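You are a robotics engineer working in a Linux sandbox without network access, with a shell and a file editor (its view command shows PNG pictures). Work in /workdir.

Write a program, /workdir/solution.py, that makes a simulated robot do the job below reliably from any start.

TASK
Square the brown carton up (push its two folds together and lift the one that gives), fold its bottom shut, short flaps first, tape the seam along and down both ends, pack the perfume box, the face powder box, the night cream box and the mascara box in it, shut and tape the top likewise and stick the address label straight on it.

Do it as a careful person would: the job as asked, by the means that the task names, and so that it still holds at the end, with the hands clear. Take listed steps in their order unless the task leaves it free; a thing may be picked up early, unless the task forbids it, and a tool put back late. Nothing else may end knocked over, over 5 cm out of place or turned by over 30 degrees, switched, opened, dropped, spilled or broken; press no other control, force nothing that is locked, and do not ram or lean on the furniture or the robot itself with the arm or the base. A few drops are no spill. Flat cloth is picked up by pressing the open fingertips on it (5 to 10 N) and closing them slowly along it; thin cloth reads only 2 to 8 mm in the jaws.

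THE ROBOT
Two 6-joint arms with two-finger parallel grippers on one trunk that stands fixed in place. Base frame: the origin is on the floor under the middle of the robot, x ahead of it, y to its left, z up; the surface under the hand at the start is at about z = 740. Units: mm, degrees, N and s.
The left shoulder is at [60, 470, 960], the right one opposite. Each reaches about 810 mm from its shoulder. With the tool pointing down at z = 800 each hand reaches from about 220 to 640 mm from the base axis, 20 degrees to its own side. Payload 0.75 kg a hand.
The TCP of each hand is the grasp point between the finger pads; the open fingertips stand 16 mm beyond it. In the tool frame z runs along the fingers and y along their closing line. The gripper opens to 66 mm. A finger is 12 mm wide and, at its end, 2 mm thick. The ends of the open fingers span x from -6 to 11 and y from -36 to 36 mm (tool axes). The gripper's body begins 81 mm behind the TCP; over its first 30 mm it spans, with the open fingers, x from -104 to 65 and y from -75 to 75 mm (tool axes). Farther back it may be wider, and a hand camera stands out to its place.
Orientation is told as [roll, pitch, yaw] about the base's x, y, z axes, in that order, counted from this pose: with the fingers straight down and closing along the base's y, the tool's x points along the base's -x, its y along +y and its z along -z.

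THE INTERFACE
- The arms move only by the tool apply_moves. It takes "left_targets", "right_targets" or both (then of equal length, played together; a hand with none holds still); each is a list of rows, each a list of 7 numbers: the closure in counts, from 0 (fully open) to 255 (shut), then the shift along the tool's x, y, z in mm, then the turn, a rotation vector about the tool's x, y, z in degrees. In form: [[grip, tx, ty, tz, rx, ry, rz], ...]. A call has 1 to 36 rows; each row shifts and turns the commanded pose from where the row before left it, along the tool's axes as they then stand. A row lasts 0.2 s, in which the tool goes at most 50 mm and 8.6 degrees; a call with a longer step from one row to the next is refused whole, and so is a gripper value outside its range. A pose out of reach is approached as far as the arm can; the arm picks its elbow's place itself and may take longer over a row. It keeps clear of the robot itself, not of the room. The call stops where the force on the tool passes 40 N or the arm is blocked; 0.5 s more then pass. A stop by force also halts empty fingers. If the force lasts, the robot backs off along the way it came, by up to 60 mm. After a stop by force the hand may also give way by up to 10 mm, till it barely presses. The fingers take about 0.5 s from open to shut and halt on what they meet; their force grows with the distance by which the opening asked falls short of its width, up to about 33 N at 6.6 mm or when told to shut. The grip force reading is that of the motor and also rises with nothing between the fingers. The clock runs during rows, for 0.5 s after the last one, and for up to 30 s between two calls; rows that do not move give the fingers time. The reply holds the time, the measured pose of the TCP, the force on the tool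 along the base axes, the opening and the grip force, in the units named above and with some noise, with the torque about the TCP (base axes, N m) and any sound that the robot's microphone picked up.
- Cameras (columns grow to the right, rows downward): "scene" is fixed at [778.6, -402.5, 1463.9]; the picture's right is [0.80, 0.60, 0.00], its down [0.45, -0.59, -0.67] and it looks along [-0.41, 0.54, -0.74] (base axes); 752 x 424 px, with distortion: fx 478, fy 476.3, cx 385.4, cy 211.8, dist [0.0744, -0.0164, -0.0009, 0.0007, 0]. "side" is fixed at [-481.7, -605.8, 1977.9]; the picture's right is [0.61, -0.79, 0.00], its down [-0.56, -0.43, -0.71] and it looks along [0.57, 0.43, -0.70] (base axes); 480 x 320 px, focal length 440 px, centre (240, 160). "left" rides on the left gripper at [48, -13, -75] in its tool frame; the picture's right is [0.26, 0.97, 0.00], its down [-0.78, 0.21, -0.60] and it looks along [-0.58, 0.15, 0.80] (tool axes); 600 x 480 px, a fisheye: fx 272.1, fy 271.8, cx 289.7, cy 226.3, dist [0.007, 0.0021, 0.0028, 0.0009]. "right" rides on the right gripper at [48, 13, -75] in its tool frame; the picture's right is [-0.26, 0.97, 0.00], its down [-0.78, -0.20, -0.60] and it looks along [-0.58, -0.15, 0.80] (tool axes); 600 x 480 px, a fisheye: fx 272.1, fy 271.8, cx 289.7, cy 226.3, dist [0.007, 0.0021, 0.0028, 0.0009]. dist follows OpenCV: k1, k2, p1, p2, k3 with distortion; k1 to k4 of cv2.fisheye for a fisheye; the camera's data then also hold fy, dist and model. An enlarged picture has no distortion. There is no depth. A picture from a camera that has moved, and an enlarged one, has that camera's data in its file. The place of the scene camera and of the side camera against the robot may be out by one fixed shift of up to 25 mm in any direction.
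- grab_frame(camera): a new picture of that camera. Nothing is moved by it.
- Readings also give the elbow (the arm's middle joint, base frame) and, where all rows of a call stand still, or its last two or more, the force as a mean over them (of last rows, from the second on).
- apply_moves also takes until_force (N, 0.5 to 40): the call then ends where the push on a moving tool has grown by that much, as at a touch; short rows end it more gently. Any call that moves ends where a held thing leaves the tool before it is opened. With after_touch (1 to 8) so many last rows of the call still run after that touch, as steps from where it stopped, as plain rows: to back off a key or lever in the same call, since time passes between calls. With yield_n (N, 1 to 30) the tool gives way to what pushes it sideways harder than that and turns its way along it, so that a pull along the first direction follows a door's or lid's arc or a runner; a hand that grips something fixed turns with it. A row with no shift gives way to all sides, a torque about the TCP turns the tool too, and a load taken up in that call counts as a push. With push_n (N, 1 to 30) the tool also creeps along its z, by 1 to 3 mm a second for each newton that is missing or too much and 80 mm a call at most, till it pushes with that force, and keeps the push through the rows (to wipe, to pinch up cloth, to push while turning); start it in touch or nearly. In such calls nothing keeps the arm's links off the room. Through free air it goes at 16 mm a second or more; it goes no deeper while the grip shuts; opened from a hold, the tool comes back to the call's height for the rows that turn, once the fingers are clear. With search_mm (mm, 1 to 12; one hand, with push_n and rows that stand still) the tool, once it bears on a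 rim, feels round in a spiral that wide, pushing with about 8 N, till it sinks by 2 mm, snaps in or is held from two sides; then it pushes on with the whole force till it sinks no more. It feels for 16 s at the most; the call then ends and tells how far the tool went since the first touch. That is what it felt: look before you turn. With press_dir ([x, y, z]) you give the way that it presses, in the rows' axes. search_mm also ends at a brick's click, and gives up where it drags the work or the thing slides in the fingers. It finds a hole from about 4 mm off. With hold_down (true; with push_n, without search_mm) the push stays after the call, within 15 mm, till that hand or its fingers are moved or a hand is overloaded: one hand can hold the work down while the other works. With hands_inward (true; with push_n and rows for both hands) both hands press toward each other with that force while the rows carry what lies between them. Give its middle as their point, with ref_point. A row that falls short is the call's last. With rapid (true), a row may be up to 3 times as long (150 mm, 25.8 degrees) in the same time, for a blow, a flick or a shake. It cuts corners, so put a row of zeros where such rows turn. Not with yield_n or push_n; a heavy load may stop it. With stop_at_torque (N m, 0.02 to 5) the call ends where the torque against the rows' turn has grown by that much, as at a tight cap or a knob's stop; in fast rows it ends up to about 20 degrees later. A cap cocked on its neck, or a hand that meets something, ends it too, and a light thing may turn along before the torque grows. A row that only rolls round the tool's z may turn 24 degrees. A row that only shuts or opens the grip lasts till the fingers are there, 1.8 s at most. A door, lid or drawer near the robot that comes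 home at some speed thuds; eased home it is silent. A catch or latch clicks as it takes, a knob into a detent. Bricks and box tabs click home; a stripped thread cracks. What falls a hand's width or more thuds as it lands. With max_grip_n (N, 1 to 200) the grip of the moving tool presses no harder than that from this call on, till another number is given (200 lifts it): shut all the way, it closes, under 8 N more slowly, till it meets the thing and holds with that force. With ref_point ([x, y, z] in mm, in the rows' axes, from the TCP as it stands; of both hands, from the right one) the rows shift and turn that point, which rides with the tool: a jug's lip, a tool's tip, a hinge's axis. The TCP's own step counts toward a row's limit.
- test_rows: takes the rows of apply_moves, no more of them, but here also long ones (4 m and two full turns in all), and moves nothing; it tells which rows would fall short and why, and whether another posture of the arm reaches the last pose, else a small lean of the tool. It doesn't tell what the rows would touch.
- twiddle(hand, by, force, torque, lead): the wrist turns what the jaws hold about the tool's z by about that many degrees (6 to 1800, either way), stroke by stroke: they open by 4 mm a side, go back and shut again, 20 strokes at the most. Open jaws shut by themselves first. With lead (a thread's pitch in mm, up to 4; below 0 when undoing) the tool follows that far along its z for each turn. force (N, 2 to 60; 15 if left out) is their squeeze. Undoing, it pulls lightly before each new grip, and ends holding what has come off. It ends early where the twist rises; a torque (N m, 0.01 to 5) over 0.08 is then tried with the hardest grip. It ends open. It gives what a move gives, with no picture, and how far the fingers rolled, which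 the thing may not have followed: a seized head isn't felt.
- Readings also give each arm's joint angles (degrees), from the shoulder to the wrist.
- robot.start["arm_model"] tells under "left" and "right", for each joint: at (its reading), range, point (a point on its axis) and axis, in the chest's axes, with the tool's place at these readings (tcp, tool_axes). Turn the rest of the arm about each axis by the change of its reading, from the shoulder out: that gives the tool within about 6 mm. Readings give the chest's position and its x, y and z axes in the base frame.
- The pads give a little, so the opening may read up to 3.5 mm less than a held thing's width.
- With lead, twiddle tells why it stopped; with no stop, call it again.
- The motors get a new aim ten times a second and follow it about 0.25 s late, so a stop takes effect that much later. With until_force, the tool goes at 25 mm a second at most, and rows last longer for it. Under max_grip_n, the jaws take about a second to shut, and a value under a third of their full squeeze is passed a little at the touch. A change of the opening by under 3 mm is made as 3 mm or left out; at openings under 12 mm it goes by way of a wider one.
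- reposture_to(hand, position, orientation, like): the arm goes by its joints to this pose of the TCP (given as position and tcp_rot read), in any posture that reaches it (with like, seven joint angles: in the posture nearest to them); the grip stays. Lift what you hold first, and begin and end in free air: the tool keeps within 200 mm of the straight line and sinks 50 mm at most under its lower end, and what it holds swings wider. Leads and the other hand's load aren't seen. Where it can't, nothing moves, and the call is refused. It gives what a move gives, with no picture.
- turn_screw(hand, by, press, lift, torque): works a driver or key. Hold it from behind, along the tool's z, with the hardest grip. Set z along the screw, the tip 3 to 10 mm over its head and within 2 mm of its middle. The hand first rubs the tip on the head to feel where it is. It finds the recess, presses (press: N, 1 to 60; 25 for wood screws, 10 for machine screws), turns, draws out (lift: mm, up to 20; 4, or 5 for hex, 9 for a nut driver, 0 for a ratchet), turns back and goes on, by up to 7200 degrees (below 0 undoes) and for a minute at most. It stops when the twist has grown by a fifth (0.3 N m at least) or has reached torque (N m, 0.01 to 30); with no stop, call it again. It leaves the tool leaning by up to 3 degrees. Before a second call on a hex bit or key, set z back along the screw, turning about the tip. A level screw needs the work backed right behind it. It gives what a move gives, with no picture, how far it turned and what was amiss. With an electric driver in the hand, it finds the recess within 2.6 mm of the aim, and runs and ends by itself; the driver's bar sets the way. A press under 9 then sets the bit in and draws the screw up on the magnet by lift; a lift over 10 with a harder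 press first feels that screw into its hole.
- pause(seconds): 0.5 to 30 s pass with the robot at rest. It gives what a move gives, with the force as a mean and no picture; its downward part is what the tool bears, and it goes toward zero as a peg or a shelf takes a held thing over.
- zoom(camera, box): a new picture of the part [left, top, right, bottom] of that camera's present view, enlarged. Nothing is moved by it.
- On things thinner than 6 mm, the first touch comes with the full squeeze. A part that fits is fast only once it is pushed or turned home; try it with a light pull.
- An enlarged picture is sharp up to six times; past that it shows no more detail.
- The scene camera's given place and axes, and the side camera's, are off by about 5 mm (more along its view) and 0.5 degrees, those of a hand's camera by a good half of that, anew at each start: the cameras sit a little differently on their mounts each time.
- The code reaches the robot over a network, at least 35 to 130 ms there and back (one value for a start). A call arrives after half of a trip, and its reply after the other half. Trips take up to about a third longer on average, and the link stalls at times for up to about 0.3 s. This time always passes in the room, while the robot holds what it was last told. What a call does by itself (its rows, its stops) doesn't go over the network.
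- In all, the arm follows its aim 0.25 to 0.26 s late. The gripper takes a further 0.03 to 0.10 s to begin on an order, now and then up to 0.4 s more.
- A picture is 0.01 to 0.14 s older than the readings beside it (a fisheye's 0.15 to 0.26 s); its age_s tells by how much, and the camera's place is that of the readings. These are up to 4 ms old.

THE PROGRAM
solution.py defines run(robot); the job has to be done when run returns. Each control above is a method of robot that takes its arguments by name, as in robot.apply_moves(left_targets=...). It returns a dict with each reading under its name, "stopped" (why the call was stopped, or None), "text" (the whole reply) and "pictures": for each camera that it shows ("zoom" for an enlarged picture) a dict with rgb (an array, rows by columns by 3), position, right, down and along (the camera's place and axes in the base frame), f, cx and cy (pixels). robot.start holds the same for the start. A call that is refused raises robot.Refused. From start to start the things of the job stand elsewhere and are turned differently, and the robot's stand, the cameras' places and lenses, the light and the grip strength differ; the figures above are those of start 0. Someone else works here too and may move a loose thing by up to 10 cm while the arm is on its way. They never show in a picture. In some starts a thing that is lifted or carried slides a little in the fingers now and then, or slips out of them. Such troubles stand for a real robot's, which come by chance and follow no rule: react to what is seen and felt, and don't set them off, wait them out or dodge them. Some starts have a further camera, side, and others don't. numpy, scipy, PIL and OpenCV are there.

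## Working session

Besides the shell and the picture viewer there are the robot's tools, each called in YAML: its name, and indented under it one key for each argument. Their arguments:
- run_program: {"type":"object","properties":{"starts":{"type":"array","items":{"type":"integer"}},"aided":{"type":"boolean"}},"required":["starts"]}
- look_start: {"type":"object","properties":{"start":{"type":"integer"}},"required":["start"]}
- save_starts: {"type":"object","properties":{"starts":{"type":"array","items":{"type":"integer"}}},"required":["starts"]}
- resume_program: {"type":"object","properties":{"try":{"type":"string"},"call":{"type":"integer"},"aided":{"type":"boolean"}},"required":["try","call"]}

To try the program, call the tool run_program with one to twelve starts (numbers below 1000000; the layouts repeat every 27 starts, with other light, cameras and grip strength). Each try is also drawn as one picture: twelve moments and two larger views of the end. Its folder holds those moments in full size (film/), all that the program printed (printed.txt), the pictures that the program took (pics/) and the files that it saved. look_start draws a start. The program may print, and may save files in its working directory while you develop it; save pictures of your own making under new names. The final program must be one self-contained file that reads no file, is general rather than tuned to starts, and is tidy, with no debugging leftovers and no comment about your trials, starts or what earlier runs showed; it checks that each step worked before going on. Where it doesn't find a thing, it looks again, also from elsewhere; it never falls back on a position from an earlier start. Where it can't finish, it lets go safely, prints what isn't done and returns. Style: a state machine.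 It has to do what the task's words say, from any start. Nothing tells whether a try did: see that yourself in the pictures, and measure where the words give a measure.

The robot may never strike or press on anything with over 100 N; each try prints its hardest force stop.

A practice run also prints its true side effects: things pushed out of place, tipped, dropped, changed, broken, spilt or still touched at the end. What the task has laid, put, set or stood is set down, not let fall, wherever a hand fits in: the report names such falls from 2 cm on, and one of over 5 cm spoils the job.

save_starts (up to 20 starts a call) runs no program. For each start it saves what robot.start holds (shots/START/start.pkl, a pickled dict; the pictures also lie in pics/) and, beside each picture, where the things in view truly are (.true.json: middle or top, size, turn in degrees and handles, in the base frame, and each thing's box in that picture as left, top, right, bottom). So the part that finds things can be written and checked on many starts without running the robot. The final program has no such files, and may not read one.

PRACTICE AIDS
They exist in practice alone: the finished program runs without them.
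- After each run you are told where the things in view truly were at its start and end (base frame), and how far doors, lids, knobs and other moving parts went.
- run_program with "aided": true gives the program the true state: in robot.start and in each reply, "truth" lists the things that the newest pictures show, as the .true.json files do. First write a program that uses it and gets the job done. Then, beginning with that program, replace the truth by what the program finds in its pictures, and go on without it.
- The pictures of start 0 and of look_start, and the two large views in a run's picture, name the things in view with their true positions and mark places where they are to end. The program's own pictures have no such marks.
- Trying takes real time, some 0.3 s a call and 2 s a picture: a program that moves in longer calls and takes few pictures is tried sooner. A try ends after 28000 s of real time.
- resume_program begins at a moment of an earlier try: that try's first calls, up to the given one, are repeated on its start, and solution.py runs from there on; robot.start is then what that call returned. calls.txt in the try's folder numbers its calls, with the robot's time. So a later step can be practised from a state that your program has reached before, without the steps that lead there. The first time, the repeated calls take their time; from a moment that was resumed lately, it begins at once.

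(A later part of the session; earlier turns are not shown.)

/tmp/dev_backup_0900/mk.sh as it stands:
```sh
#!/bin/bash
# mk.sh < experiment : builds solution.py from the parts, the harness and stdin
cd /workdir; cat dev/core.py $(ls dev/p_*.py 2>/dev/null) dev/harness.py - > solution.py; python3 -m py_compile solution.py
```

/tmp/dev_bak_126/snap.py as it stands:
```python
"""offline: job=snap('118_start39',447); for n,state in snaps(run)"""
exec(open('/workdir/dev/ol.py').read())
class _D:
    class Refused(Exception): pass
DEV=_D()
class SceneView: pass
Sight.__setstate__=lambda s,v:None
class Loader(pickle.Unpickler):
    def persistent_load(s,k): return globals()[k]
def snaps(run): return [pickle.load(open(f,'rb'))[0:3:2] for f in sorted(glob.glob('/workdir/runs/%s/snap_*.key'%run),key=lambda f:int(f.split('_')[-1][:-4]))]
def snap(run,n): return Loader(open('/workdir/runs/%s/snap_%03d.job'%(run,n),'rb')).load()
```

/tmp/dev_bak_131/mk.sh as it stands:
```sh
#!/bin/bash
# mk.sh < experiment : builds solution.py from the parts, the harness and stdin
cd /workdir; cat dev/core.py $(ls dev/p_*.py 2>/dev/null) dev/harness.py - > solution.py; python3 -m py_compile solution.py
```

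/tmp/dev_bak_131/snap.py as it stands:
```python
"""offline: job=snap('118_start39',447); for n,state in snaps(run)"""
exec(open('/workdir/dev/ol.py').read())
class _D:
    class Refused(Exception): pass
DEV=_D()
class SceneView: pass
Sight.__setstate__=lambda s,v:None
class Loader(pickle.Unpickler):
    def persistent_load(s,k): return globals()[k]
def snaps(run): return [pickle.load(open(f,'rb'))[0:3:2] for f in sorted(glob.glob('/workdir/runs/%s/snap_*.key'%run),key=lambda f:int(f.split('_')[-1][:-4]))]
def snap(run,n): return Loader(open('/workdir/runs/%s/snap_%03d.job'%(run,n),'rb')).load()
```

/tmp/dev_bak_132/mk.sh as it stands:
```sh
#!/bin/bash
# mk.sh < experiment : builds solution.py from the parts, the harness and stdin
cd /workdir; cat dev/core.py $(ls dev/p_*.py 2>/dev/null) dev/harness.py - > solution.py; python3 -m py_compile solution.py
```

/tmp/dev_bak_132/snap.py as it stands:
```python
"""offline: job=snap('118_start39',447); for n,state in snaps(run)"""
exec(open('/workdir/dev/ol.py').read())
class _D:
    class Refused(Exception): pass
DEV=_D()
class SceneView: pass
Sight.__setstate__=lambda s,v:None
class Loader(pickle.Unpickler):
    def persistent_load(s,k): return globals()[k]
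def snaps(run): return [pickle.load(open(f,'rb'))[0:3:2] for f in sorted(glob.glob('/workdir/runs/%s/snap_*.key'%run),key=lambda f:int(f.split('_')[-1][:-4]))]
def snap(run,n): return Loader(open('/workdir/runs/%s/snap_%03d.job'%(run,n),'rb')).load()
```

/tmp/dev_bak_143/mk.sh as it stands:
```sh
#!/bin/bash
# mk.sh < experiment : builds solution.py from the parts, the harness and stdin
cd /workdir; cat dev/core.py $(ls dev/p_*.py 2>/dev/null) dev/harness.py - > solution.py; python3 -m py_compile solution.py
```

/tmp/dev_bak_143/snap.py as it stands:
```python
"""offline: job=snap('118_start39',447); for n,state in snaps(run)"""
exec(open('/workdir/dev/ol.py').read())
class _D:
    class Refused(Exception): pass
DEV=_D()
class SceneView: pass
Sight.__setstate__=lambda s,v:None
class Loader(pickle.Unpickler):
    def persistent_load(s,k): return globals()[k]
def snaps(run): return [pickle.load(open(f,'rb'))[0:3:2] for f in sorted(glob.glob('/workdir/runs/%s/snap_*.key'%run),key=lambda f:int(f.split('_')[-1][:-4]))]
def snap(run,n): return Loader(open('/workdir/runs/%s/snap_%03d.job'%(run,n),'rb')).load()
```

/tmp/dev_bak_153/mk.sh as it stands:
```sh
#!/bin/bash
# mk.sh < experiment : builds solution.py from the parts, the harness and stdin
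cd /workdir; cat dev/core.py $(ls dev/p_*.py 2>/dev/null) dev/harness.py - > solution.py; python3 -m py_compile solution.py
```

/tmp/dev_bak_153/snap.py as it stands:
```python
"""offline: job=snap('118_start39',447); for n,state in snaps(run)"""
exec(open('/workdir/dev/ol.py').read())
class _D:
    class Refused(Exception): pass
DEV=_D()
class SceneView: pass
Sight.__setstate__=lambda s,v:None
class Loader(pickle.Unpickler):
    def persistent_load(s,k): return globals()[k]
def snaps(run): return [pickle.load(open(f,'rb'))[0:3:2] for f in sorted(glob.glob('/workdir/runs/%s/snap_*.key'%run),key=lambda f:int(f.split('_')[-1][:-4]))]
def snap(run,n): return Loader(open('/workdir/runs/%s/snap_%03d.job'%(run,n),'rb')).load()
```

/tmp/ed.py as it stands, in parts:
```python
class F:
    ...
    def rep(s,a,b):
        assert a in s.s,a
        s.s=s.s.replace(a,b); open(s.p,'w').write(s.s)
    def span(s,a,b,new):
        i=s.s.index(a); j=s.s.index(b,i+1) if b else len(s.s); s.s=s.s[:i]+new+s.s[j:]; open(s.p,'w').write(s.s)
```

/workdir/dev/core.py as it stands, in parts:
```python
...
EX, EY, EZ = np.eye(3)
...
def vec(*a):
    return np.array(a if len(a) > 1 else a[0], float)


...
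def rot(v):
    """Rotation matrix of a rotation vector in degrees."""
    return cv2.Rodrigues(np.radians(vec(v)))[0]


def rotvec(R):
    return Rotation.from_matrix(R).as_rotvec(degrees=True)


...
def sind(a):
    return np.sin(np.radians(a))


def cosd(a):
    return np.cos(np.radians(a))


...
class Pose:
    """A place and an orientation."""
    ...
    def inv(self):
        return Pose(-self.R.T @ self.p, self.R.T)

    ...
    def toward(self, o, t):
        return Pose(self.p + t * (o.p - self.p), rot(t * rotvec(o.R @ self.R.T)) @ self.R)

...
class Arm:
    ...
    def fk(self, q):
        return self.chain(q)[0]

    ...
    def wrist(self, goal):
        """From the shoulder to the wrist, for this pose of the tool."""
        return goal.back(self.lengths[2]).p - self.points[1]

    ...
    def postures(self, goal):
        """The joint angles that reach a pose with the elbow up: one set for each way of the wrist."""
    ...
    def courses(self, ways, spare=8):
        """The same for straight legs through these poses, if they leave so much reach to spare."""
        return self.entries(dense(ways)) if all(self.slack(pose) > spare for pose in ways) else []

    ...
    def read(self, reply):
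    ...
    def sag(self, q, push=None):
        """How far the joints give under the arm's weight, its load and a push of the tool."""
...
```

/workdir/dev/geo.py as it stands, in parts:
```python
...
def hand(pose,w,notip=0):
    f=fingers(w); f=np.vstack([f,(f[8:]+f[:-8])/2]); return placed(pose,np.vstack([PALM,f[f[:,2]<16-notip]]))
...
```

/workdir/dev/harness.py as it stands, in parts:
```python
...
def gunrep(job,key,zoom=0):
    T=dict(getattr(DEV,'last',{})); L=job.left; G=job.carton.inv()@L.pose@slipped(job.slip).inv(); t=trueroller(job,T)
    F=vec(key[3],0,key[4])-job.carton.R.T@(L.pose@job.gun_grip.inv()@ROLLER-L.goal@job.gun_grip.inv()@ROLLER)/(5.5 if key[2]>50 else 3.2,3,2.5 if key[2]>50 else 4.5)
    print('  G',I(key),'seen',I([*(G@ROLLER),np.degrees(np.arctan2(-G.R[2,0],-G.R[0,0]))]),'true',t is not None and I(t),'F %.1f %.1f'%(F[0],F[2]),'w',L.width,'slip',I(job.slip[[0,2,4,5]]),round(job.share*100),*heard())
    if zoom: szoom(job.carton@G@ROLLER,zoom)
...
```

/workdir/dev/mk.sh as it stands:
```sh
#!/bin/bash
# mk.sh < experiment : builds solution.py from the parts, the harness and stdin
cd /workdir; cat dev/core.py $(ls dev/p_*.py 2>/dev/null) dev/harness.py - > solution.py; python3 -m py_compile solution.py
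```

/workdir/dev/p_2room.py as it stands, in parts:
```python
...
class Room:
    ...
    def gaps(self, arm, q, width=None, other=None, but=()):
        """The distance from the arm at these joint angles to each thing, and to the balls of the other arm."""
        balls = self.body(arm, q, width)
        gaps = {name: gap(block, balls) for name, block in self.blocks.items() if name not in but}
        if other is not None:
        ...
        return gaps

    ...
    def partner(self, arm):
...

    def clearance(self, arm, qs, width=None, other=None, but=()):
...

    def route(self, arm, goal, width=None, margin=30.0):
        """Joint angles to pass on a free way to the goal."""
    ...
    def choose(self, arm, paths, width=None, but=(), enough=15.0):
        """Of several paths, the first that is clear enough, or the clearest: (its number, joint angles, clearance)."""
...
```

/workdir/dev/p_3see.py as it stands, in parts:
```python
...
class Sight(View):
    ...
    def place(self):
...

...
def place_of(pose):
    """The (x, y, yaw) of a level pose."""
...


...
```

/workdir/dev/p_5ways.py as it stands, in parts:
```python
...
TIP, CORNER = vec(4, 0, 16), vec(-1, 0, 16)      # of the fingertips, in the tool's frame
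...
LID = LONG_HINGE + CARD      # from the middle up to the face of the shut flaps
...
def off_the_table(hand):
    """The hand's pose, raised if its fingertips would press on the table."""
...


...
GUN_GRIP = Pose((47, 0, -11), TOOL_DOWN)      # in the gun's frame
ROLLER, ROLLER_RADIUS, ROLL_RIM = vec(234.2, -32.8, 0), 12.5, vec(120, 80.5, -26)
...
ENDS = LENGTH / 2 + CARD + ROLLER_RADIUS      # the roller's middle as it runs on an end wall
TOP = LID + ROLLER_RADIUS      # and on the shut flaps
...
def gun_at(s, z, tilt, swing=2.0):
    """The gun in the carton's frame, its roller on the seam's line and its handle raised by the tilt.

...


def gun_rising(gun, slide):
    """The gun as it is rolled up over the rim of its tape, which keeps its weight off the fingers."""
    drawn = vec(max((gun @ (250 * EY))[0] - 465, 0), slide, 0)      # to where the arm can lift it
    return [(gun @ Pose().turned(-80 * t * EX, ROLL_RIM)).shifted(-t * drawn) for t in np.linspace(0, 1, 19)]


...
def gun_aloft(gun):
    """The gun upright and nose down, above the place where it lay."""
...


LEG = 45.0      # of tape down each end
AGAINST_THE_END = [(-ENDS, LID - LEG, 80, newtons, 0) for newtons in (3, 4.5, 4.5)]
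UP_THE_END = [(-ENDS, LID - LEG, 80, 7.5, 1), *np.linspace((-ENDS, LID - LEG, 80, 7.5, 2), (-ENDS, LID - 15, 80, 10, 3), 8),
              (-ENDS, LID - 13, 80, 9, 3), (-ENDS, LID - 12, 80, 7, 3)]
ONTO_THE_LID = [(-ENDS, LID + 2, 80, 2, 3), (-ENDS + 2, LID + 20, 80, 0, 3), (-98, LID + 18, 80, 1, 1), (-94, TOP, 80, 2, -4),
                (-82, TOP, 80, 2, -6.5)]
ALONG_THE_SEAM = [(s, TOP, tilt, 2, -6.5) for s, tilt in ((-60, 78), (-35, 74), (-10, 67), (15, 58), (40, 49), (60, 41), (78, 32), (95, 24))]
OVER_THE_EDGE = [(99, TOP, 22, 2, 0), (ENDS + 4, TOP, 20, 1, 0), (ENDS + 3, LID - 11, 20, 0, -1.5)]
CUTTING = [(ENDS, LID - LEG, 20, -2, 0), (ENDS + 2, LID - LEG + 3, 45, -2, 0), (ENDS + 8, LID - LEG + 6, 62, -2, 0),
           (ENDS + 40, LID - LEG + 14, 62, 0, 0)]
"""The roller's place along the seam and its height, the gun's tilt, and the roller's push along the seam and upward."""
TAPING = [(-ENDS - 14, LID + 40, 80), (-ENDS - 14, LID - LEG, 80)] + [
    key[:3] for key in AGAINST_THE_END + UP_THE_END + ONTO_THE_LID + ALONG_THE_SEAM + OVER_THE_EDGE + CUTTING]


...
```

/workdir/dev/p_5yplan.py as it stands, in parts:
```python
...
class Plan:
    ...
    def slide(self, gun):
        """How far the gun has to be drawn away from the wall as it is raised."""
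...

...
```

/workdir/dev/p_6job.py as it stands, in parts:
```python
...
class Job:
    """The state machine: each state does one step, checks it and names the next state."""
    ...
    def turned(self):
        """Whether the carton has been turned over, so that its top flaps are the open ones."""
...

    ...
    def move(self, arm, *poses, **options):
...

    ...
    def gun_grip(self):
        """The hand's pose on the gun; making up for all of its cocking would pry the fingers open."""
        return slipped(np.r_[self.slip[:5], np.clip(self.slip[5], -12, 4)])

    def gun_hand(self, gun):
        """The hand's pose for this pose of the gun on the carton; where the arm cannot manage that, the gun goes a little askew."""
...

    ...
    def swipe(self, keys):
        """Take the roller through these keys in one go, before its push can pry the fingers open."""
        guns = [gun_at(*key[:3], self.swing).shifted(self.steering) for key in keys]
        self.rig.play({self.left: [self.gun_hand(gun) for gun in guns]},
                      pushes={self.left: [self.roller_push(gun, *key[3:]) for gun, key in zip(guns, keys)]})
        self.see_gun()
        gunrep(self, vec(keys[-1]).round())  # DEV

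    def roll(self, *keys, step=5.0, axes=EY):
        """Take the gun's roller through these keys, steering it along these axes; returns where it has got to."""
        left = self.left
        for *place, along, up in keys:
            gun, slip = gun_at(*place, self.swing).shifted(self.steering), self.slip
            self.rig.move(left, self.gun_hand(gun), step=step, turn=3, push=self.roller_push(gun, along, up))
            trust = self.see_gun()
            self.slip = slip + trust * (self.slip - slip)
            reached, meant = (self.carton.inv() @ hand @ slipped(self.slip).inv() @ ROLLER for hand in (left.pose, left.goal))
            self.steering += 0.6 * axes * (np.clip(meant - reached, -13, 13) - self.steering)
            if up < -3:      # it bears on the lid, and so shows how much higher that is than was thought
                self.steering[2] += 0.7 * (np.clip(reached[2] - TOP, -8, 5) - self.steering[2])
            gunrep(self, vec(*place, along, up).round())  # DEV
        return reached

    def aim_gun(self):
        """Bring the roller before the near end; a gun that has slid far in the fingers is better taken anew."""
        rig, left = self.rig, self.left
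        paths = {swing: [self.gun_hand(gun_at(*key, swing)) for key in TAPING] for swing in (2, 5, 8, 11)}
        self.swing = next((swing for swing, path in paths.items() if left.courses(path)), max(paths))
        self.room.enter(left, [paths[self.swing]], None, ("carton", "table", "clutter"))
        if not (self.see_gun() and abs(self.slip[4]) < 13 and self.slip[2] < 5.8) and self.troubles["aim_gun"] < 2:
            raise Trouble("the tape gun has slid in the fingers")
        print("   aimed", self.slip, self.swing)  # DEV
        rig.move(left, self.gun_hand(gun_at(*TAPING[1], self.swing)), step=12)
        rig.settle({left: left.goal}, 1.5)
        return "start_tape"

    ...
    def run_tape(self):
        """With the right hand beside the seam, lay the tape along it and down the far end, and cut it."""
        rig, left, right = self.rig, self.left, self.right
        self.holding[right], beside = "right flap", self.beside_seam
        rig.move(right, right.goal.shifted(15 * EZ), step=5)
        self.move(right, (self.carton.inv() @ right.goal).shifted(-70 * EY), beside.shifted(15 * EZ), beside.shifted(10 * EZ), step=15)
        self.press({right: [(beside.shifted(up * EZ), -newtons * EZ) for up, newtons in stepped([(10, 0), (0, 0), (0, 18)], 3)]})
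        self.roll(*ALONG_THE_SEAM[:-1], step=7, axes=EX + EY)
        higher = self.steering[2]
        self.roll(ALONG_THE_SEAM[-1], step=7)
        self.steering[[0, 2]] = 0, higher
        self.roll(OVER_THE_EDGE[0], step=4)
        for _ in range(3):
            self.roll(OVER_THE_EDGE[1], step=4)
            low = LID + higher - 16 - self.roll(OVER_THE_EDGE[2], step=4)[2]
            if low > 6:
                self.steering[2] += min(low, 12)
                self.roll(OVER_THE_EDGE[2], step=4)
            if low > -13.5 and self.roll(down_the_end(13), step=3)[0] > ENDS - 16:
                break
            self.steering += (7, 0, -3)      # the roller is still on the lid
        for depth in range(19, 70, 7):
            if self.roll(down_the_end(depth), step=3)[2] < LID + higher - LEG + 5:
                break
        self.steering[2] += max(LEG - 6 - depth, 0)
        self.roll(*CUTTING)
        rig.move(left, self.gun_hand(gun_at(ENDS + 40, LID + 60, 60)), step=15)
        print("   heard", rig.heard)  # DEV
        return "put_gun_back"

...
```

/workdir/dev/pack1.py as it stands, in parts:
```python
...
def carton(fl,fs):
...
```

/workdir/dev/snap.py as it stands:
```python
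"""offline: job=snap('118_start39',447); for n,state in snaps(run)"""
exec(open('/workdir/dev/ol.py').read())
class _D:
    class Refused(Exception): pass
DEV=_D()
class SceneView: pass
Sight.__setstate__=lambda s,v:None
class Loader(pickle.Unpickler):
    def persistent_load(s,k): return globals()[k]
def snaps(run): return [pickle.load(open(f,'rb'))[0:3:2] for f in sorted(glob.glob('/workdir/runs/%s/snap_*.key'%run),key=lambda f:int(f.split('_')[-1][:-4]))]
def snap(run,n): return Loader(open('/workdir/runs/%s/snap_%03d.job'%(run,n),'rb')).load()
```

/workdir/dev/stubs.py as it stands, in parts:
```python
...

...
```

```bash
cd /workdir; cat > /tmp/ft.py <<'E'
exec(open('/workdir/dev/snap.py').read())
for run,n in (('148_start234',453),('148_start253',None),('148_start235',None),('143_start204',None)):
    n=n or [n for n,s in snaps(run) if s=='run_tape'][0]
    j=snap(run,n); L=j.left; print(run,place_of(j.carton),'planned',j.plan.station if not isinstance(j.plan.station,Pose) else place_of(j.plan.station))
    for slip in ((0,0,4,0,0,0),(-1,0,8,0,-10,-2),(-1,0,8,0,-13,-8),(0,0,8,0,-20,3),(0,0,9,0,-16,-12)):
        j.slip=vec(slip); o=[]
        for key in ((95,TOP,24),(ENDS+4,TOP,20),(ENDS,37,20),(ENDS,10,20)):
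            g=gun_at(*key); h=j.gun_hand(g); h0=j.carton@g@j.gun_grip; d=rotvec((j.carton.inv()@h@j.gun_grip.inv()).R@g.R.T)
            q=[q for q in L.postures(h) if q[4]>0][0]
            o.append('r%d askew%s q%s'%(np.hypot(*L.wrist(h0)[:2]),d.round(),q[[1,2]].round()))
        print('  ',slip,*o)
E
python3 /tmp/ft.py; grep -v "^---" runs/148_start234/printed.txt | sed -n '/== crease/,/== take_gun/p' | head -40 | cut -c1-170
```

```text
148_start234 [388.5 101.9  16.9] planned [375. 105.  22.]
   (0, 0, 4, 0, 0, 0) r529 askew[-0.  0. -0.] q[44. 68.] r558 askew[-1.  0.  2.] q[49. 60.] r554 askew[-1.  0.  2.] q[51. 62.] r554 askew[-1.  0.  2.] q[53. 63.]
   (-1, 0, 8, 0, -10, -2) r558 askew[-1. -0.  2.] q[47. 59.] r587 askew[-3.  0.  9.] q[48. 63.] r583 askew[-3. -0.  8.] q[51. 61.] r583 askew[-3. -0.  8.] q[54. 62.]
   (-1, 0, 8, 0, -13, -8) r567 askew[-2. -0.  4.] q[48. 59.] r597 askew[-4.  0. 11.] q[48. 63.] r593 askew[-3.  0.  9.] q[51. 61.] r593 askew[-3.  0.  9.] q[54. 62.]
   (0, 0, 8, 0, -20, 3) r587 askew[-4. -0.  9.] q[45. 62.] r618 askew[-5. -0. 15.] q[47. 63.] r614 askew[-5.  0. 13.] q[51. 61.] r614 askew[-5.  0. 13.] q[53. 61.]
   (0, 0, 9, 0, -16, -12) r578 askew[-3.  0.  7.] q[46. 62.] r607 askew[-5.  0. 13.] q[48. 63.] r604 askew[-4.  0. 11.] q[51. 61.] r604 askew[-4.  0. 11.] q[54. 61.]
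148_start253 [375.5  96.3  18.6] planned [375.  90.  20.]
   (0, 0, 4, 0, 0, 0) r509 askew[-0.  0.  0.] q[40. 75.] r537 askew[-0.  0.  0.] q[46. 65.] r534 askew[-0.  0.  0.] q[48. 67.] r534 askew[-0.  0.  0.] q[51. 68.]
   (-1, 0, 8, 0, -10, -2) r537 askew[-0.  0. -0.] q[45. 64.] r566 askew[-1. -0.  4.] q[48. 60.] r563 askew[-1. -0.  4.] q[50. 62.] r563 askew[-1. -0.  4.] q[52. 63.]
   (-1, 0, 8, 0, -13, -8) r547 askew[ 0.  0. -0.] q[47. 60.] r576 askew[-2.  0.  6.] q[49. 60.] r572 askew[-2.  0.  6.] q[50. 62.] r572 askew[-2.  0.  6.] q[53. 63.]
   (0, 0, 8, 0, -20, 3) r567 askew[-2. -0.  4.] q[46. 58.] r597 askew[-4.  0. 11.] q[46. 63.] r593 askew[-3.  0.  9.] q[50. 62.] r593 askew[-3.  0.  9.] q[52. 62.]
   (0, 0, 9, 0, -16, -12) r557 askew[-1. -0.  2.] q[47. 59.] r586 askew[-3.  0.  9.] q[47. 64.] r583 askew[-3. -0.  8.] q[50. 62.] r583 askew[-3. -0.  8.] q[53. 62.]
148_start235 [401.7 106.1  20.5] planned [395. 105.  24.]
   (0, 0, 4, 0, 0, 0) r523 askew[ 0. -0. -0.] q[43. 70.] r551 askew[-1. -0.  2.] q[48. 63.] r548 askew[-0. -0.  0.] q[51. 61.] r548 askew[-0. -0.  0.] q[54. 62.]
   (-1, 0, 8, 0, -10, -2) r551 askew[-1. -0.  2.] q[46. 62.] r580 askew[-3. -0.  8.] q[48. 62.] r577 askew[-3. -0.  8.] q[49. 64.] r577 askew[-3. -0.  8.] q[52. 65.]
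   (-1, 0, 8, 0, -13, -8) r561 askew[-2. -0.  4.] q[46. 62.] r590 askew[-3. -0.  9.] q[48. 62.] r586 askew[-3. -0.  9.] q[49. 65.] r586 askew[-3. -0.  9.] q[52. 65.]
   (0, 0, 8, 0, -20, 3) r581 askew[-3.  0.  7.] q[46. 61.] r611 askew[-5.  0. 13.] q[47. 62.] r607 askew[-5.  0. 13.] q[49. 64.] r607 askew[-5.  0. 13.] q[52. 65.]
   (0, 0, 9, 0, -16, -12) r571 askew[-2. -0.  5.] q[46. 61.] r601 askew[-4.  0. 11.] q[48. 62.] r597 askew[-4.  0. 11.] q[50. 64.] r597 askew[-4.  0. 11.] q[52. 64.]
143_start204 [409.2 102.9  20.9] planned [395. 105.  24.]
   (0, 0, 4, 0, 0, 0) r529 askew[-0.  0.  0.] q[44. 68.] r557 askew[-1.  0.  2.] q[49. 60.] r553 askew[-1.  0.  2.] q[51. 63.] r553 askew[-1.  0.  2.] q[53. 63.]
   (-1, 0, 8, 0, -10, -2) r557 askew[-1. -0.  2.] q[47. 59.] r586 askew[-3.  0.  9.] q[47. 64.] r583 askew[-3. -0.  8.] q[51. 62.] r583 askew[-3. -0.  8.] q[53. 62.]
   (-1, 0, 8, 0, -13, -8) r566 askew[-2. -0.  4.] q[47. 59.] r595 askew[-4.  0. 11.] q[47. 64.] r592 askew[-3.  0.  9.] q[51. 62.] r592 askew[-3.  0.  9.] q[53. 62.]
   (0, 0, 8, 0, -20, 3) r586 askew[-3. -0.  7.] q[47. 58.] r616 askew[-5. -0. 15.] q[47. 64.] r613 askew[-5.  0. 13.] q[50. 62.] r613 askew[-5.  0. 13.] q[53. 62.]
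   (0, 0, 9, 0, -16, -12) r577 askew[-3. -0.  7.] q[46. 63.] r606 askew[-5.  0. 13.] q[47. 64.] r603 askew[-4.  0. 11.] q[51. 62.] r603 askew[-4.  0. 11.] q[54. 62.]
== crease_flaps (call 282, 557 s)
   carton [379.1 104.1  21.5  83.9   0.3   0.9   0.   -0.9] 0.92 [0.4 0.2 0.2 0.4 0.6 0.8 0.7 0.8]
  true-seen [ 8.3 -3.2  1.6] [-1.2  1.  -2.6] fb=0 lb=0 lw=83
   enter left 0 [ 60.  11.  87.   3.  69. -15.] [ 50.  17.  80.  18.  77. -26.] 130
   flap 2.6
  R creased moved [ 8. -5.  1.] [-1.  0. -1.] bb=-1 fb=0 lb=0 lw=83 rb=14 l [ 1. -0. -1.] F[ 2. -7.  2.] w2.6
   enter left 0 [ 35.  26.  64.   8.  79. -40.] [ 42.  18.  79.  -5.  65. -32.] 204
   flap 2.6
  R creased moved [ 6. -4.  0.] [ 0. -0. -2.] bb=-1 fb=-1 lb=13 lw=82 rb=11 l [-1. -1. -1.] F[-3.  4.  2.] w2.6
== fold_short_flaps (call 318, 617 s)
   carton [380.8 107.4  23.5  83.1  -1.7  11.1  -0.7   9.9] 0.88 [0.5 0.3 0.2 0.4 0.6 0.7 0.7 2.7]
  true-seen [ 8.9 -3.4  1.6] [-1.2  1.  -3.2] fb=-1 lb=10 lw=82
   enter left 0 [ 37.  24.  65.   4.  84. 147.] [ 45.  22.  91.   4.  60. 153.] 180
   enter right 0 [ 84.  30.  70. -50.  64.  80.] [ 78.  43.  68. -55.  53.  86.] 72
  R short moved [ 7. -4.  0.] [0. 0. 1.] bb=-2 fb=-2 lb=88 lw=87 rb=91 l [4. 0. 2.] F[ 1. -0. -1.] w65.8 r [-1.  0.  1.] F[ 1. -0. -0.] w0.0
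== hold_short_flaps (call 346, 670 s)
   edges [ nan 13.2]
   edges [-25.  31.]
  R R off moved [ 7. -3.  0.] [-0. -0.  1.] bb=-2 fb=-2 lb=91 lw=87 rb=92 l [ 3.  1. -2.] F[ 1. -0.  4.] w65.8 r [-2. -0. -2.] F[ 2.  4. -2.] w0.0
   edges [-30.   30.5]
   carton [381.2 110.4  22.4  87.   -2.3  90.2  -0.4  90. ] 0.82 [0.6 0.4 0.3 0.8 0.7 3.  1.7 3. ]
  true-seen [ 5.2 -5.8  0.2] [ 0.   0.  -1.6] bb=-2 bt=1 bw=93 fb=-2 ft=1 lb=91 lw=87 rb=92 rw=87
== trap_short_flaps (call 371, 708 s)
   enter right 0 [ 79.  16. 104. -75.  48. 107.] [ 83.  54.  60. -80.  83.  45.] 40
   flap 2.6
  R right 65 moved [ 5. -5.  1.] [-0.  0. -2.] bb=60 fb=-2 lb=92 lw=88 rb=92 l [ 3.  2. -2.] F[0. 1. 5.] w65.5 r [ 1. -3.  3.] F[-1.  0.  2.] w3.1
   flap 3.1
== fold_long_flaps (call 381, 732 s)
   enter left 0 [ 27.  -8. 116.  40.  60. -82.] [ 36.  12. 110.  47.  45. -87.] 167
 7:5.0(0,0) 14:5.0(2,0) 22:5.4(2,-1) 30:5.7(2,-1) 30:6.1(2,-1)  R left moved [ 5. -9.  1.] [-1.  0. -6.] bb=62 fb=26 lb=87 lw=88 rb=89 l [ 6.  3. -1.] F[-1.  9.  1.] w0.0
 38:6.5(1,5) 46:7.5(0,4) 55:8.2(-1,4) 63:8.5(-1,3) 71:8.7(0,3) 80:9.0(-1,2) 80:9.0(-1,2)  R left moved [ 10. -15.   0.] [ 0.  0. -6.] bb=39 fb=90 lb=90 lw=89 rb=90 l [ 1.
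  R R out moved [  7. -10.   0.] [ 0.  0. -6.] bb=35 fb=90 lb=90 lw=89 rb=90 l [ 1.  2. -2.] F[ 1. -2.  8.] w0.0 r [-1.  0. -0.] F[ 4.  7. -1.] w17.9
== shut_lid (call 405, 767 s)
   enter right 0 [ 47.  37.  62.  35.  44. -51.] [ 41.  46.  63.  64.  59. -95.] 137
  R held moved [  7. -10.   0.] [ 0. -0. -6.] bb=90 fb=90 lb=90 lw=89 rb=90 l [ 1. -0. -0.] F[-0. -1. -3.] w0.0 r [0. 2. 2.] F[ 0.  0. 19.] w65.8
   carton [388.5 101.9  16.9  89.2  90.   90.   90.1  90. ] 0.85 [0.4 0.4 0.4 0.4 3.  3.  3.  3. ]
  true-seen [ 7.3 -3.3  0.1] [ 0.3 -0.2 -0.9] bb=90 bw=91 fb=90 ft=2 lb=90 lt=0 lw=89 rb=90 rw=89
== take_gun (call 428, 816 s)
```

```bash
cd /workdir; cat > /tmp/e1.txt <<'E'
END='put_gun_back'
LEAN=12
_at=gun_at; L_=[0]
def gun_at(s,z,tilt,swing=2.0):
    g=_at(s,z,tilt,swing); return g.turned(-L_[0]*EX,(s,0,z))
def start_tape(self):
    rig, self.steering = self.rig, np.zeros(3)
    rig.move(self.right, self.right.goal, push=(-14 * EZ, TIP))
    self.roll(*AGAINST_THE_END)
    self.swipe(UP_THE_END)
    for key,lean in zip([(-ENDS, LID - 12, 80, 4, 3)]+ONTO_THE_LID,(1,1,1,1,.3,0)):
        L_[0]=lean*LEAN; self.roll(key)
    return 'run_tape'
Job.start_tape=start_tape
def after(j):
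    global END
    if j.state=='back_off': END=j.state
E
dev/mk.sh < /tmp/e1.txt
```

```text
(no output)
```

resume_program:
  try: "148_start234"
  call: 453
  aided: true

```text
start 234: the program ran to its end; ended at 950 s after 88 calls; force stops 0; side effects: pc carton back bottom is still touched; pc gun is still touched; picture: runs/155_start234/film.png
truly, at the start (base frame, mm): perfume box middle [455.0, 372.0, 757.0], turned 66.0 degrees; brown carton inside top [379.0, 134.0, 813.0], turned -79.0 degrees; face powder box middle [382.0, -171.0, 752.0], turned 24.0 degrees; night cream box middle [571.0, 349.0, 758.0], turned 135.0 degrees; mascara box middle [516.0, -190.0, 751.0], turned 128.0 degrees; address label middle [594.0, -150.0, 815.0], turned -98.0 degrees; brown carton back bottom flap middle [363.0, -11.0, 751.0], turned to 0.0 degrees (shut 90.0, open 0.0); brown carton back wall middle [443.0, 4.0, 751.0], turned to 178.0 degrees (shut 90.0, open 0.0); brown carton right wall middle [449.0, -26.0, 744.0], turned to 2.0 degrees (shut 90.0, open 0.0); brown carton left bottom flap middle [336.0, 157.0, 748.0], turned to 0.0 degrees (shut 90.0, open 0.0); brown carton left wall middle [412.0, 171.0, 748.0], turned to 2.0 degrees (shut 90.0, open 0.0); brown carton right top flap middle [525.0, -11.0, 744.0], turned to -0.0 degrees (shut 90.0, open 0.0); brown carton back top flap middle [523.0, 19.0, 751.0], turned to 0.0 degrees (shut 90.0, open 0.0); brown carton front bottom flap middle [338.0, 127.0, 742.0], turned to 0.0 degrees (shut 90.0, open 0.0); purple sponge pack middle [405.0, -310.0, 785.0], turned -90.0 degrees; brown carton left top flap middle [488.0, 185.0, 748.0], turned to 0.0 degrees (shut 90.0,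 open 0.0)
truly, at the end (base frame, mm): brown carton middle [377.0, 169.0, 856.0], turned -164.0 degrees; perfume box middle [455.0, 372.0, 757.0], turned 66.0 degrees; brown carton inside top [397.0, 100.0, 896.0], turned -164.0 degrees; face powder box middle [430.0, 615.0, 752.0], turned 163.0 degrees; night cream box middle [366.0, 448.0, 758.0], turned 176.0 degrees; mascara box middle [363.0, 546.0, 751.0], turned -157.0 degrees; address label middle [594.0, -150.0, 815.0], turned -98.0 degrees; brown carton back bottom flap middle [406.0, 65.0, 902.0], turned to 90.3 degrees (shut 90.0, open 0.0); brown carton back wall middle [416.0, 31.0, 856.0], turned to 90.7 degrees (shut 90.0, open 0.0); red tape gun middle [567.0, 147.0, 1111.0], turned -160.0 degrees; brown carton left bottom flap middle [460.0, 119.0, 898.0], turned to 90.0 degrees (shut 90.0, open 0.0); brown carton right bottom flap middle [333.0, 81.0, 898.0], turned to 90.0 degrees (shut 90.0, open 0.0); brown carton front bottom flap middle [387.0, 135.0, 902.0], turned to 90.2 degrees (shut 90.0, open 0.0); brown carton left wall middle [494.0, 128.0, 856.0], turned to 89.3 degrees (shut 90.0, open 0.0); brown carton right wall middle [299.0, 71.0, 856.0], turned to 89.3 degrees (shut 90.0, open 0.0); brown carton back top flap middle [416.0, 31.0, 775.0], turned to -0.0 degrees (shut 90.0, open 0.0)
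truly, parts that move: brown carton back bottom flap turns from 90 (shut) to 0 (open) degrees: 0 at the start, 0 to 90.3 on the way, 90.3 at the end; brown carton back wall turns from 90 (shut) to 0 (open) degrees: 178 at the start, 90.7 to 178 on the way, 90.7 at the end; brown carton right wall turns from 90 (shut) to 0 (open) degrees: 2 at the start, 2 to 89.3 on the way, 89.3 at the end; brown carton left bottom flap turns from 90 (shut) to 0 (open) degrees: 0 at the start, 0 to 90 on the way, 90 at the end; brown carton left wall turns from 90 (shut) to 0 (open) degrees: 2 at the start, 2 to 89.3 on the way, 89.3 at the end; brown carton right top flap turns from 90 (shut) to 0 (open) degrees: -0 at the start, -0 to -0 on the way, -0 at the end; brown carton back top flap turns from 90 (shut) to 0 (open) degrees: 0 at the start, -0.3 to 0 on the way, -0 at the end; brown carton front bottom flap turns from 90 (shut) to 0 (open) degrees: 0 at the start, 0 to 90.3 on the way, 90.2 at the end
18 8 45 -2 0) seen (124 -1 16 47) true (124 -10 13 46) F -0.6 1.0 w 24.2 slip (2 6 -10 -16) 90
  G (124 11 62 -2 0) seen (129 -1 24 64) true (128 -10 19 62) F -0.7 1.3 w 24.2 slip (2 6 -10 -16) 89
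  G (156 19 62 0 0) seen (152 1 42 61) true (147 -9 39 58) F -0.1 -0.7 w 21.6 slip (2 6 -9 -10) 85
   heard Counter({'heard': 14, 'rip': 14, 'snap': 1})
== end at put_gun_back (call 541, 950 s) 7 to do
------------------------------------------------------------------------------------------------------------------------------------------------------------------------------------------------------------------------------------------------------------------------------------------------------------------------------------------------------------------------------------------------------------------------------------------------------------------------------------------------------------------------------------------------------------------------------------------------------------------------------------------------------------------------------------------------------------------------------------------------------------------------------------------------------------------------------------------------------------------------------------------------------------------------------------------------------------------------------------------------------------------------------------------------------------------------------------------------------------------------------------------------------------------------------------------------------------------------------------------------------------------------------------------------------------------------------------------------------------------------------------------------------------------------------------------------------------------------------------------------------------------------------------------------------------------------------------------------------------------------------------------------------------------------------------------------------------------------------------------------------------------------------------------------------------------------------------------------------------------------------------------------------------------------------------------------------------------------------------------------------------------------------------------------------------------------------------------------------------------------------------------------------------------------------------
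```

```bash
cd /workdir; R=$(ls -d runs/* | tail -1); echo $R; grep -v "^---" $R/printed.txt | grep -v "G (-35\|G (-10 \|G (40\|G (60\|carton\|true-seen\|enter"; ls $R/pics | tail -1; rm -f $R/snap_*
```

```text
runs/155_start234
restored (np.float64(0.6869503311768563), '/workdir/runs/148_start234/snap_453.key', 453, 856.4)
== start_tape (call 453, 856 s)
  G (-116 5 80 3 0) seen (-114 2 3 80) true (-110 4 4 79) F 2.0 1.0 w 20.3 slip (0 4 -7 1) 93
  G (-116 5 80 4 0) seen (-113 -3 6 80) true (-107 -3 7 79) F 2.7 -0.3 w 20.3 slip (0 5 -8 2) 88
  G (-116 5 80 4 0) seen (-115 -3 6 80) true (-108 -2 6 80) F 2.9 -0.3 w 20.3 slip (0 5 -8 3) 90
  G (-116 38 80 7 3) seen (-114 -1 43 78) true (-108 -1 42 77) F 2.4 0.9 w 22.9 slip (0 5 -9 10) 93 rip
  G (-116 38 80 4 3) seen (-116 -6 44 79) true (-112 -2 40 78) F 2.9 1.0 w 20.8 slip (0 5 -11 6) 89
  G (-116 52 80 2 3) seen (-106 -5 62 83) true (-102 -2 58 82) F 1.4 -0.9 w 19.8 slip (-1 6 -11 2) 93
  G (-114 70 80 0 3) seen (-109 -1 76 82) true (-106 1 71 80) F -0.0 0.8 w 19.5 slip (-1 6 -11 0) 91
  G (-98 68 80 1 1) seen (-92 1 69 81) true (-90 2 65 80) F 0.0 0.7 w 19.5 slip (0 6 -11 0) 91
  G (-94 62 80 2 -4) seen (-84 3 65 82) true (-81 1 61 81) F 0.4 -5.0 w 19.5 slip (-1 6 -11 0) 91 rip
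  G (-82 62 80 2 -6) seen (-74 3 64 81) true (-71 0 60 80) F 0.6 -5.9 w 19.5 slip (-1 6 -10 -1) 91 rip
== run_tape (call 485, 887 s)
  G (-60 62 78 2 -6) seen (-54 1 64 79) true (-50 -4 60 78) F 0.9 -5.9 w 19.5 slip (-1 6 -10 0) 92 rip
  G (15 62 58 2 -6) seen (12 -1 64 58) true (15 -7 61 57) F 0.8 -5.3 w 19.5 slip (-1 6 -12 1) 88 rip
  G (78 62 32 2 -6) seen (75 -1 62 32) true (76 -7 61 32) F 0.1 -5.1 w 20.5 slip (-1 6 -13 4) 90 rip
  G (95 62 24 2 -6) seen (91 3 63 24) true (92 -5 59 24) F 0.2 -4.8 w 20.8 slip (-1 6 -13 6) 86 rip
  G (99 62 22 2 0) seen (105 0 66 24) true (108 -6 59 25) F 0.8 -1.6 w 19.5 slip (-1 7 -13 3) 91
  G (120 62 20 1 0) seen (132 -1 52 25) true (131 -9 48 25) F -0.8 0.5 w 19.5 slip (-1 7 -13 0) 88
  G (120 39 20 0 -2) seen (125 3 29 23) true (123 -6 26 23) F -1.2 -0.5 w 19.5 slip (-1 7 -12 -2) 89
  G (116 37 20 -7 -2) seen (121 9 4 28) true (123 1 -2 28) F -4.7 0.5 w 22.4 slip (0 6 -9 -9) 83 rip
  G (116 31 20 -7 -2) seen (123 -2 8 27) true (123 -11 4 27) F -6.3 0.0 w 24.2 slip (1 7 -10 -14) 90 rip
  G (116 5 20 -2 0) seen (125 -1 13 26) true (124 -11 12 25) F -2.9 0.6 w 24.2 slip (1 7 -10 -15) 91
  G (118 8 45 -2 0) seen (124 -1 16 47) true (124 -10 13 46) F -0.6 1.0 w 24.2 slip (2 6 -10 -16) 90
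  G (124 11 62 -2 0) seen (129 -1 24 64) true (128 -10 19 62) F -0.7 1.3 w 24.2 slip (2 6 -10 -16) 89
  G (156 19 62 0 0) seen (152 1 42 61) true (147 -9 39 58) F -0.1 -0.7 w 21.6 slip (2 6 -9 -10) 85
   heard Counter({'heard': 14, 'rip': 14, 'snap': 1})
== end at put_gun_back (call 541, 950 s) 7 to do
592_left.png
```

```bash
cd /workdir; cat > /tmp/ft.py <<'E'
exec(open('/workdir/dev/snap.py').read())
for run,n in (('148_start234',699),('148_start253',None),('148_start235',None),('143_start204',None)):
    n=n or [n for n,s in snaps(run) if s=='put_gun_back'][-1]
    j=snap(run,n); L=j.left; gun=j.gun_home; print(run,j.slip,L.q+L.offset,L.q_goal)
    guns = [gun_aloft(gun)] + gun_rising(gun, j.plan.slide(gun))[::-1]
    paths = [[off_the_table(pose @ j.gun_grip.toward(GUN_GRIP, share)) for pose in guns] for share in (0, 0.5, 1)]
    rank,qs,room=j.room.choose(L,paths,None,("table","clutter"))
    R=j.room.route(L,qs[0])
    for q in [L.q_goal]+R:
        h=L.fk(q); print('   ',q.round(),'r%d'%np.hypot(*L.wrist(h)[:2]),'torque %.2f'%(L.sag(q)/L.GIVE)[1],(j.carton.inv()@h@j.gun_grip.inv()@ROLLER).round(),{k:round(v) for k,v in j.room.gaps(L,q).items() if v<60})
E
python3 /tmp/ft.py; grep -v "^---" runs/148_start234/printed.txt | grep "^travel"; sed -n 699,713p runs/148_start234/calls.txt | tr '\n' ';'
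```

```text
148_start234 [  1.1   0.2   8.3   0.  -15.3  -6.1] [ 14.4  39.5  44.1  74.   69.9 135.9] [ 14.   38.1  46.5  74.   69.2 135.9]
    [ 14.  38.  46.  74.  69. 136.] r530 torque 7.02 [163.  -0. 108.] {'carton': 59}
    [  9.  27.  67.  78.  79. 127.] r488 torque 6.16 [118.  74. 102.] {'carton': 54}
    [  3.  20.  81.  77.  90. 121.] r451 torque 5.38 [ 74. 149.  97.] {}
    [ -4.  14.  91.  74. 101. 116.] r419 torque 4.69 [ 31. 225.  93.] {}
    [ -9.  11.  98.  70. 110. 112.] r399 torque 4.23 [  0. 282.  90.] {}
148_start253 [-2.3 -0.   3.8 -0.1  1.3 -3.6] [ 16.6  33.   79.3 105.8  59.2  97. ] [ 16.4  32.   80.1 105.7  58.8  96.7]
    [ 16.  32.  80. 106.  59.  97.] r487 torque 6.69 [156.  -0. 110.] {}
    [ 10.  23.  94. 102.  69.  97.] r438 torque 5.79 [117.  73. 122.] {}
    [  3.  15. 104.  97.  79.  99.] r396 torque 4.95 [ 79. 147. 135.] {}
    [ -5.   8. 112.  90.  91. 102.] r361 torque 4.18 [ 41. 222. 148.] {}
    [-13.   4. 116.  85. 100. 103.] r341 torque 3.68 [ 14. 278. 158.] {}
148_start235 [ 7.   0.1 -2.6  0.1 -1.5 -5.8] [ 12.4  31.   79.6 102.2  57.3 100.1] [ 12.3  30.3  79.7 101.8  57.5 100.9]
    [ 12.  30.  80. 102.  58. 101.] r484 torque 6.63 [163.  -0. 108.] {}
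    [  6.  21.  93.  98.  69. 102.] r435 torque 5.70 [118.  76. 121.] {}
    [ -1.  13. 104.  93.  80. 104.] r393 torque 4.82 [ 74. 152. 136.] {}
    [ -9.   6. 111.  87.  93. 107.] r358 torque 4.03 [ 31. 230. 151.] {}
    [-14.   3. 114.  84.  99. 108.] r343 torque 3.68 [ 11. 269. 158.] {}
143_start204 [ 3.8  0.1  8.2  0.2  3.6 -0.9] [ 15.4  33.   79.6 109.3  56.8  92.1] [ 15.4  32.8  78.8 109.3  56.5  92.4]
    [ 15.  33.  79. 109.  56.  92.] r491 torque 6.82 [156.  -0. 110.] {}
    [ 10.  23.  93. 105.  67.  94.] r442 torque 5.91 [116.  74. 122.] {}
    [  3.  15. 104.  99.  78.  96.] r398 torque 5.04 [ 76. 149. 135.] {}
    [ -5.   8. 112.  93.  90.  99.] r362 torque 4.24 [ 38. 224. 148.] {}
    [-12.   4. 116.  88.  99. 101.] r340 torque 3.71 [ 10. 280. 158.] {}
travel left stopped in row 4 (left hand): the force on the tool passed its limit at 40 N (the readings are from after the stop); the commanded pose is now the measured one [ 11.6  38.2  60.8  75.7  73.  124.5] [  8.8  27.1  66.9  77.5  78.7 126.1]
699 1155.7 s pause;700 1156.8 s pause;701 1156.9 s grab_frame;702 1158.7 s apply_moves;703 1161.8 s pause;704 1163.0 s apply_moves;705 1164.2 s apply_moves;706 1165.6 s apply_moves;707 1172.8 s apply_moves;708 1175.9 s apply_moves;709 1176.9 s apply_moves;710 1178.7 s apply_moves;711 1179.8 s pause;712 1179.9 s grab_frame;713 1181.1 s pause;
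```

```bash
cd /workdir; grep -n "gun_at(" dev/p_*.py dev/harness.py dev/stubs.py dev/mockjob.py | cut -c1-210; python3 - <<'E'
import sys; sys.path.insert(0,'/workdir/dev')
from ed import F
f=F('p_5ways.py')
f.span('def gun_at(','def gun_rising','''def gun_at(s, z, tilt, lean=0.0, swing=2.0):
    """The gun in the carton's frame, its roller on the seam's line, its handle raised by the tilt and leaning toward the hand.

    At the near end it is swung a little, which keeps the forearm's roll off its stop."""
    axes = rot(-lean * EX) @ np.stack([-vec(cosd(tilt), 0, sind(tilt)), vec(-sind(tilt), 0, cosd(tilt)), EY], 1)
    return Pose((s, 0, z), rot(np.interp(s, (-ENDS - 14, -ENDS, -55), (-swing - 3, -swing, 0)) * EZ) @ axes) @ Pose(-ROLLER)


''')
f.span('ONTO_THE_LID = ','ALONG_THE_SEAM = ','''ONTO_THE_LID = [(-ENDS, LID - 12, 80, LEAN, 4, 3), (-ENDS, LID + 2, 80, LEAN, 2, 3), (-ENDS + 2, LID + 20, 80, LEAN, 0, 3),
                (-98, LID + 18, 80, LEAN, 1, 1), (-94, TOP, 80, 0.3 * LEAN, 2, -4), (-82, TOP, 80, 2, -6.5)]
''')
f.rep('''LEG = 45.0      # of tape down each end
''','''LEG = 45.0      # of tape down each end
LEAN = 10.0      # lets the gun's weight keep it from twisting out of the fingers as the roller leaves the wall
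''')
f.rep('''the gun's tilt, and the roller's push''','''the gun's tilt and any lean, and the roller's push''')
f.rep('''    key[:3] for key in AGAINST_THE_END + UP_THE_END + ONTO_THE_LID + ALONG_THE_SEAM + OVER_THE_EDGE + CUTTING]
''','''    key[:-2] for key in AGAINST_THE_END + UP_THE_END[::5] + ONTO_THE_LID + ALONG_THE_SEAM + OVER_THE_EDGE + CUTTING]
LEAVING = [(ENDS + 40, LID + 20, 62), (ENDS + 30, LID + 70, 82)]      # draws the hand in to where the shoulder lifts it with ease
''')
f=F('p_6job.py')
f.rep('gun_at(*key[:3], self.swing)','gun_at(*key[:-2], swing=self.swing)')
f.rep('*key[3:]) for gun','*key[-2:]) for gun')
f.rep('gun_at(*place, self.swing)','gun_at(*place, swing=self.swing)')
f.rep('gun_at(*key, swing))','gun_at(*key, swing=swing))')
f.rep('gun_at(*TAPING[1], self.swing)','gun_at(*TAPING[1], swing=self.swing)')
f.rep('gunrep(self, vec(*place, along, up).round())','gunrep(self, vec(*place[:3], along, up).round())')
f.rep('rig.move(left, self.gun_hand(gun_at(ENDS + 40, LID + 60, 60)), step=15)','rig.move(left, *[self.gun_hand(gun_at(*key)) for key in LEAVING], step=10, turn=3)')
f.rep('np.clip(self.slip[5], -12, 4)','np.clip(self.slip[5], -8, 4)')
E
cat dev/ol.py | head -8; cat > /tmp/ft.py <<'E'
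exec(open('/workdir/dev/snap.py').read())
for d in sorted(glob.glob('/workdir/runs/14[38]_start*')):
    run=d.split('/')[-1]; seen=set()
    for n,state in snaps(run)[::-1]:
        if state!='aim_gun': continue
        j=snap(run,n)
        if j.turned in seen: continue
        seen.add(j.turned); L=j.left; out=[]
        for sw in (2,5,8,11):
            path=[j.gun_hand(gun_at(*k,swing=sw)) for k in TAPING+LEAVING]; c=L.courses(path)
            if c: out.append('%d: q3 %d q4 %d gap %d'%(sw,c[0][:,3].max(),c[0][:,4].min(),j.room.clearance(L,c[0][:14],None,j.room.partner(L),("carton","table","clutter")))); break
            Q=vec([([q for q in L.postures(h) if q[4]>0]+[np.zeros(6)])[0] for h in path]); out.append('%d: no'%sw)
            if sw==11: print(Q[:16,3:5].round().T)
        print(run[-3:],place_of(j.carton).round(),'slip %d'%j.slip[4],*out)
E
python3 /tmp/ft.py
```

```text
dev/p_5ways.py:245:def gun_at(s, z, tilt, swing=2.0):
dev/p_5ways.py:277:    hand = lying(place_of(gun)) @ gun_at(0, 0, 50) @ GUN_GRIP
dev/p_5yplan.py:9:        guns = [middle @ gun_at(*key) for key in TAPING[::2] + TAPING[-4:]]
dev/p_5yplan.py:93:        near, far = (lying(place, TABLE + z) @ gun_at(*key[:3]) @ GUN_GRIP for z, key in ((ON_BOTTOM, AGAINST_THE_END[0]), (ON_FLAPS, CUTTING[0])))
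dev/p_6job.py:722:        guns = [gun_at(*key[:3], self.swing).shifted(self.steering) for key in keys]
dev/p_6job.py:732:            gun, slip = gun_at(*place, self.swing).shifted(self.steering), self.slip
dev/p_6job.py:746:        paths = {swing: [self.gun_hand(gun_at(*key, swing)) for key in TAPING] for swing in (2, 5, 8, 11)}
dev/p_6job.py:752:        rig.move(left, self.gun_hand(gun_at(*TAPING[1], self.swing)), step=12)
dev/p_6job.py:796:        rig.move(left, self.gun_hand(gun_at(ENDS + 40, LID + 60, 60)), step=15)
dev/harness.py:178:    e=gun_at(0,0,0).R@vec(93.4,17.2,0); al=a-np.degrees(np.arctan2(-e[2],-e[0]))
dev/harness.py:179:    r=c-gun_at(0,0,al)@vec(93.4,17.2,0); r[1]=c[1]+d[1]*1.45
"""offline: exec this, then S,A=shots('073_start12')"""
import pickle,sys,glob,time,json
exec(open('/workdir/dev/core.py').read())
for f in sorted(glob.glob('/workdir/dev/p_*.py')): exec(open(f).read())
np.set_printoptions(precision=1,suppress=True,linewidth=200)
def shots(run,state=None,n=None):
    d=pickle.load(open('/workdir/runs/%s/shots.pkl'%run,'rb')); st=pickle.load(open('/workdir/shots/%d/start.pkl'%(int(run.split('start')[1])%27),'rb'))
    A={k:Arm(k,d['start'] if 'arm_model' in d['start'] else st) for k in('left','right')}; S=[]
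196 [394.  95.  24.] slip 0 2: q3 168 q4 41 gap 25
196 [385.  85.  25.] slip 0 2: q3 170 q4 25 gap 37
197 [396.  96.  22.] slip -8 2: q3 157 q4 30 gap 26
197 [399. 104.  23.] slip -2 2: q3 158 q4 26 gap 37
199 [375.  92.  19.] slip 0 2: q3 162 q4 43 gap 18
199 [380.  90.  18.] slip 0 2: q3 156 q4 32 gap 34
203 [368.  58.  22.] slip -7 2: q3 169 q4 28 gap 11
203 [370.  63.  25.] slip -5 2: no 5: q3 166 q4 19 gap 33
204 [394.  95.  21.] slip 0 2: q3 161 q4 44 gap 24
204 [409. 103.  21.] slip -5 2: q3 149 q4 27 gap 36
212 [386.  99.  21.] slip -1 2: q3 162 q4 40 gap 24
212 [393. 106.  19.] slip 0 2: q3 155 q4 33 gap 33
219 [395. 104.  24.] slip 0 2: q3 167 q4 42 gap 25
219 [408.  98.  22.] slip -2 2: q3 157 q4 27 gap 35
221 [388. 128.  28.] slip 0 2: no 5: q3 166 q4 42 gap 17
221 [386. 131.  27.] slip -3 2: q3 166 q4 22 gap 20
230 [365.  74.  22.] slip -3 2: q3 170 q4 35 gap 2
230 [364.  73.  22.] slip -5 2: q3 166 q4 20 gap 35
231 [397. 103.  23.] slip 1 2: q3 165 q4 44 gap 26
231 [393.  98.  22.] slip 0 2: q3 161 q4 30 gap 37
232 [383. 107.  20.] slip -1 2: q3 159 q4 41 gap 20
232 [382. 104.  21.] slip 0 2: q3 160 q4 31 gap 35
233 [397.  97.  22.] slip 0 2: q3 164 q4 43 gap 26
233 [401. 109.  22.] slip 0 2: q3 158 q4 31 gap 35
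[[121. 157. 162. 162. 162. 162. 159. 156. 166. 165. 163. 167. 162. 160. 160. 135.]
 [ 11.  25.  25.  25.  25.  25.  21.  18.  35.  32.  28.  28.  17.  12.  12.  17.]]
234 [353. 111.  34.] slip -12 2: no 5: no 8: no 11: no
235 [398. 103.  23.] slip -3 2: q3 161 q4 37 gap 24
235 [402. 106.  20.] slip -2 2: q3 152 q4 29 gap 37
253 [375.  91.  17.] slip -2 2: q3 157 q4 40 gap 12
253 [375.  96.  19.] slip -4 2: q3 153 q4 26 gap 37
```

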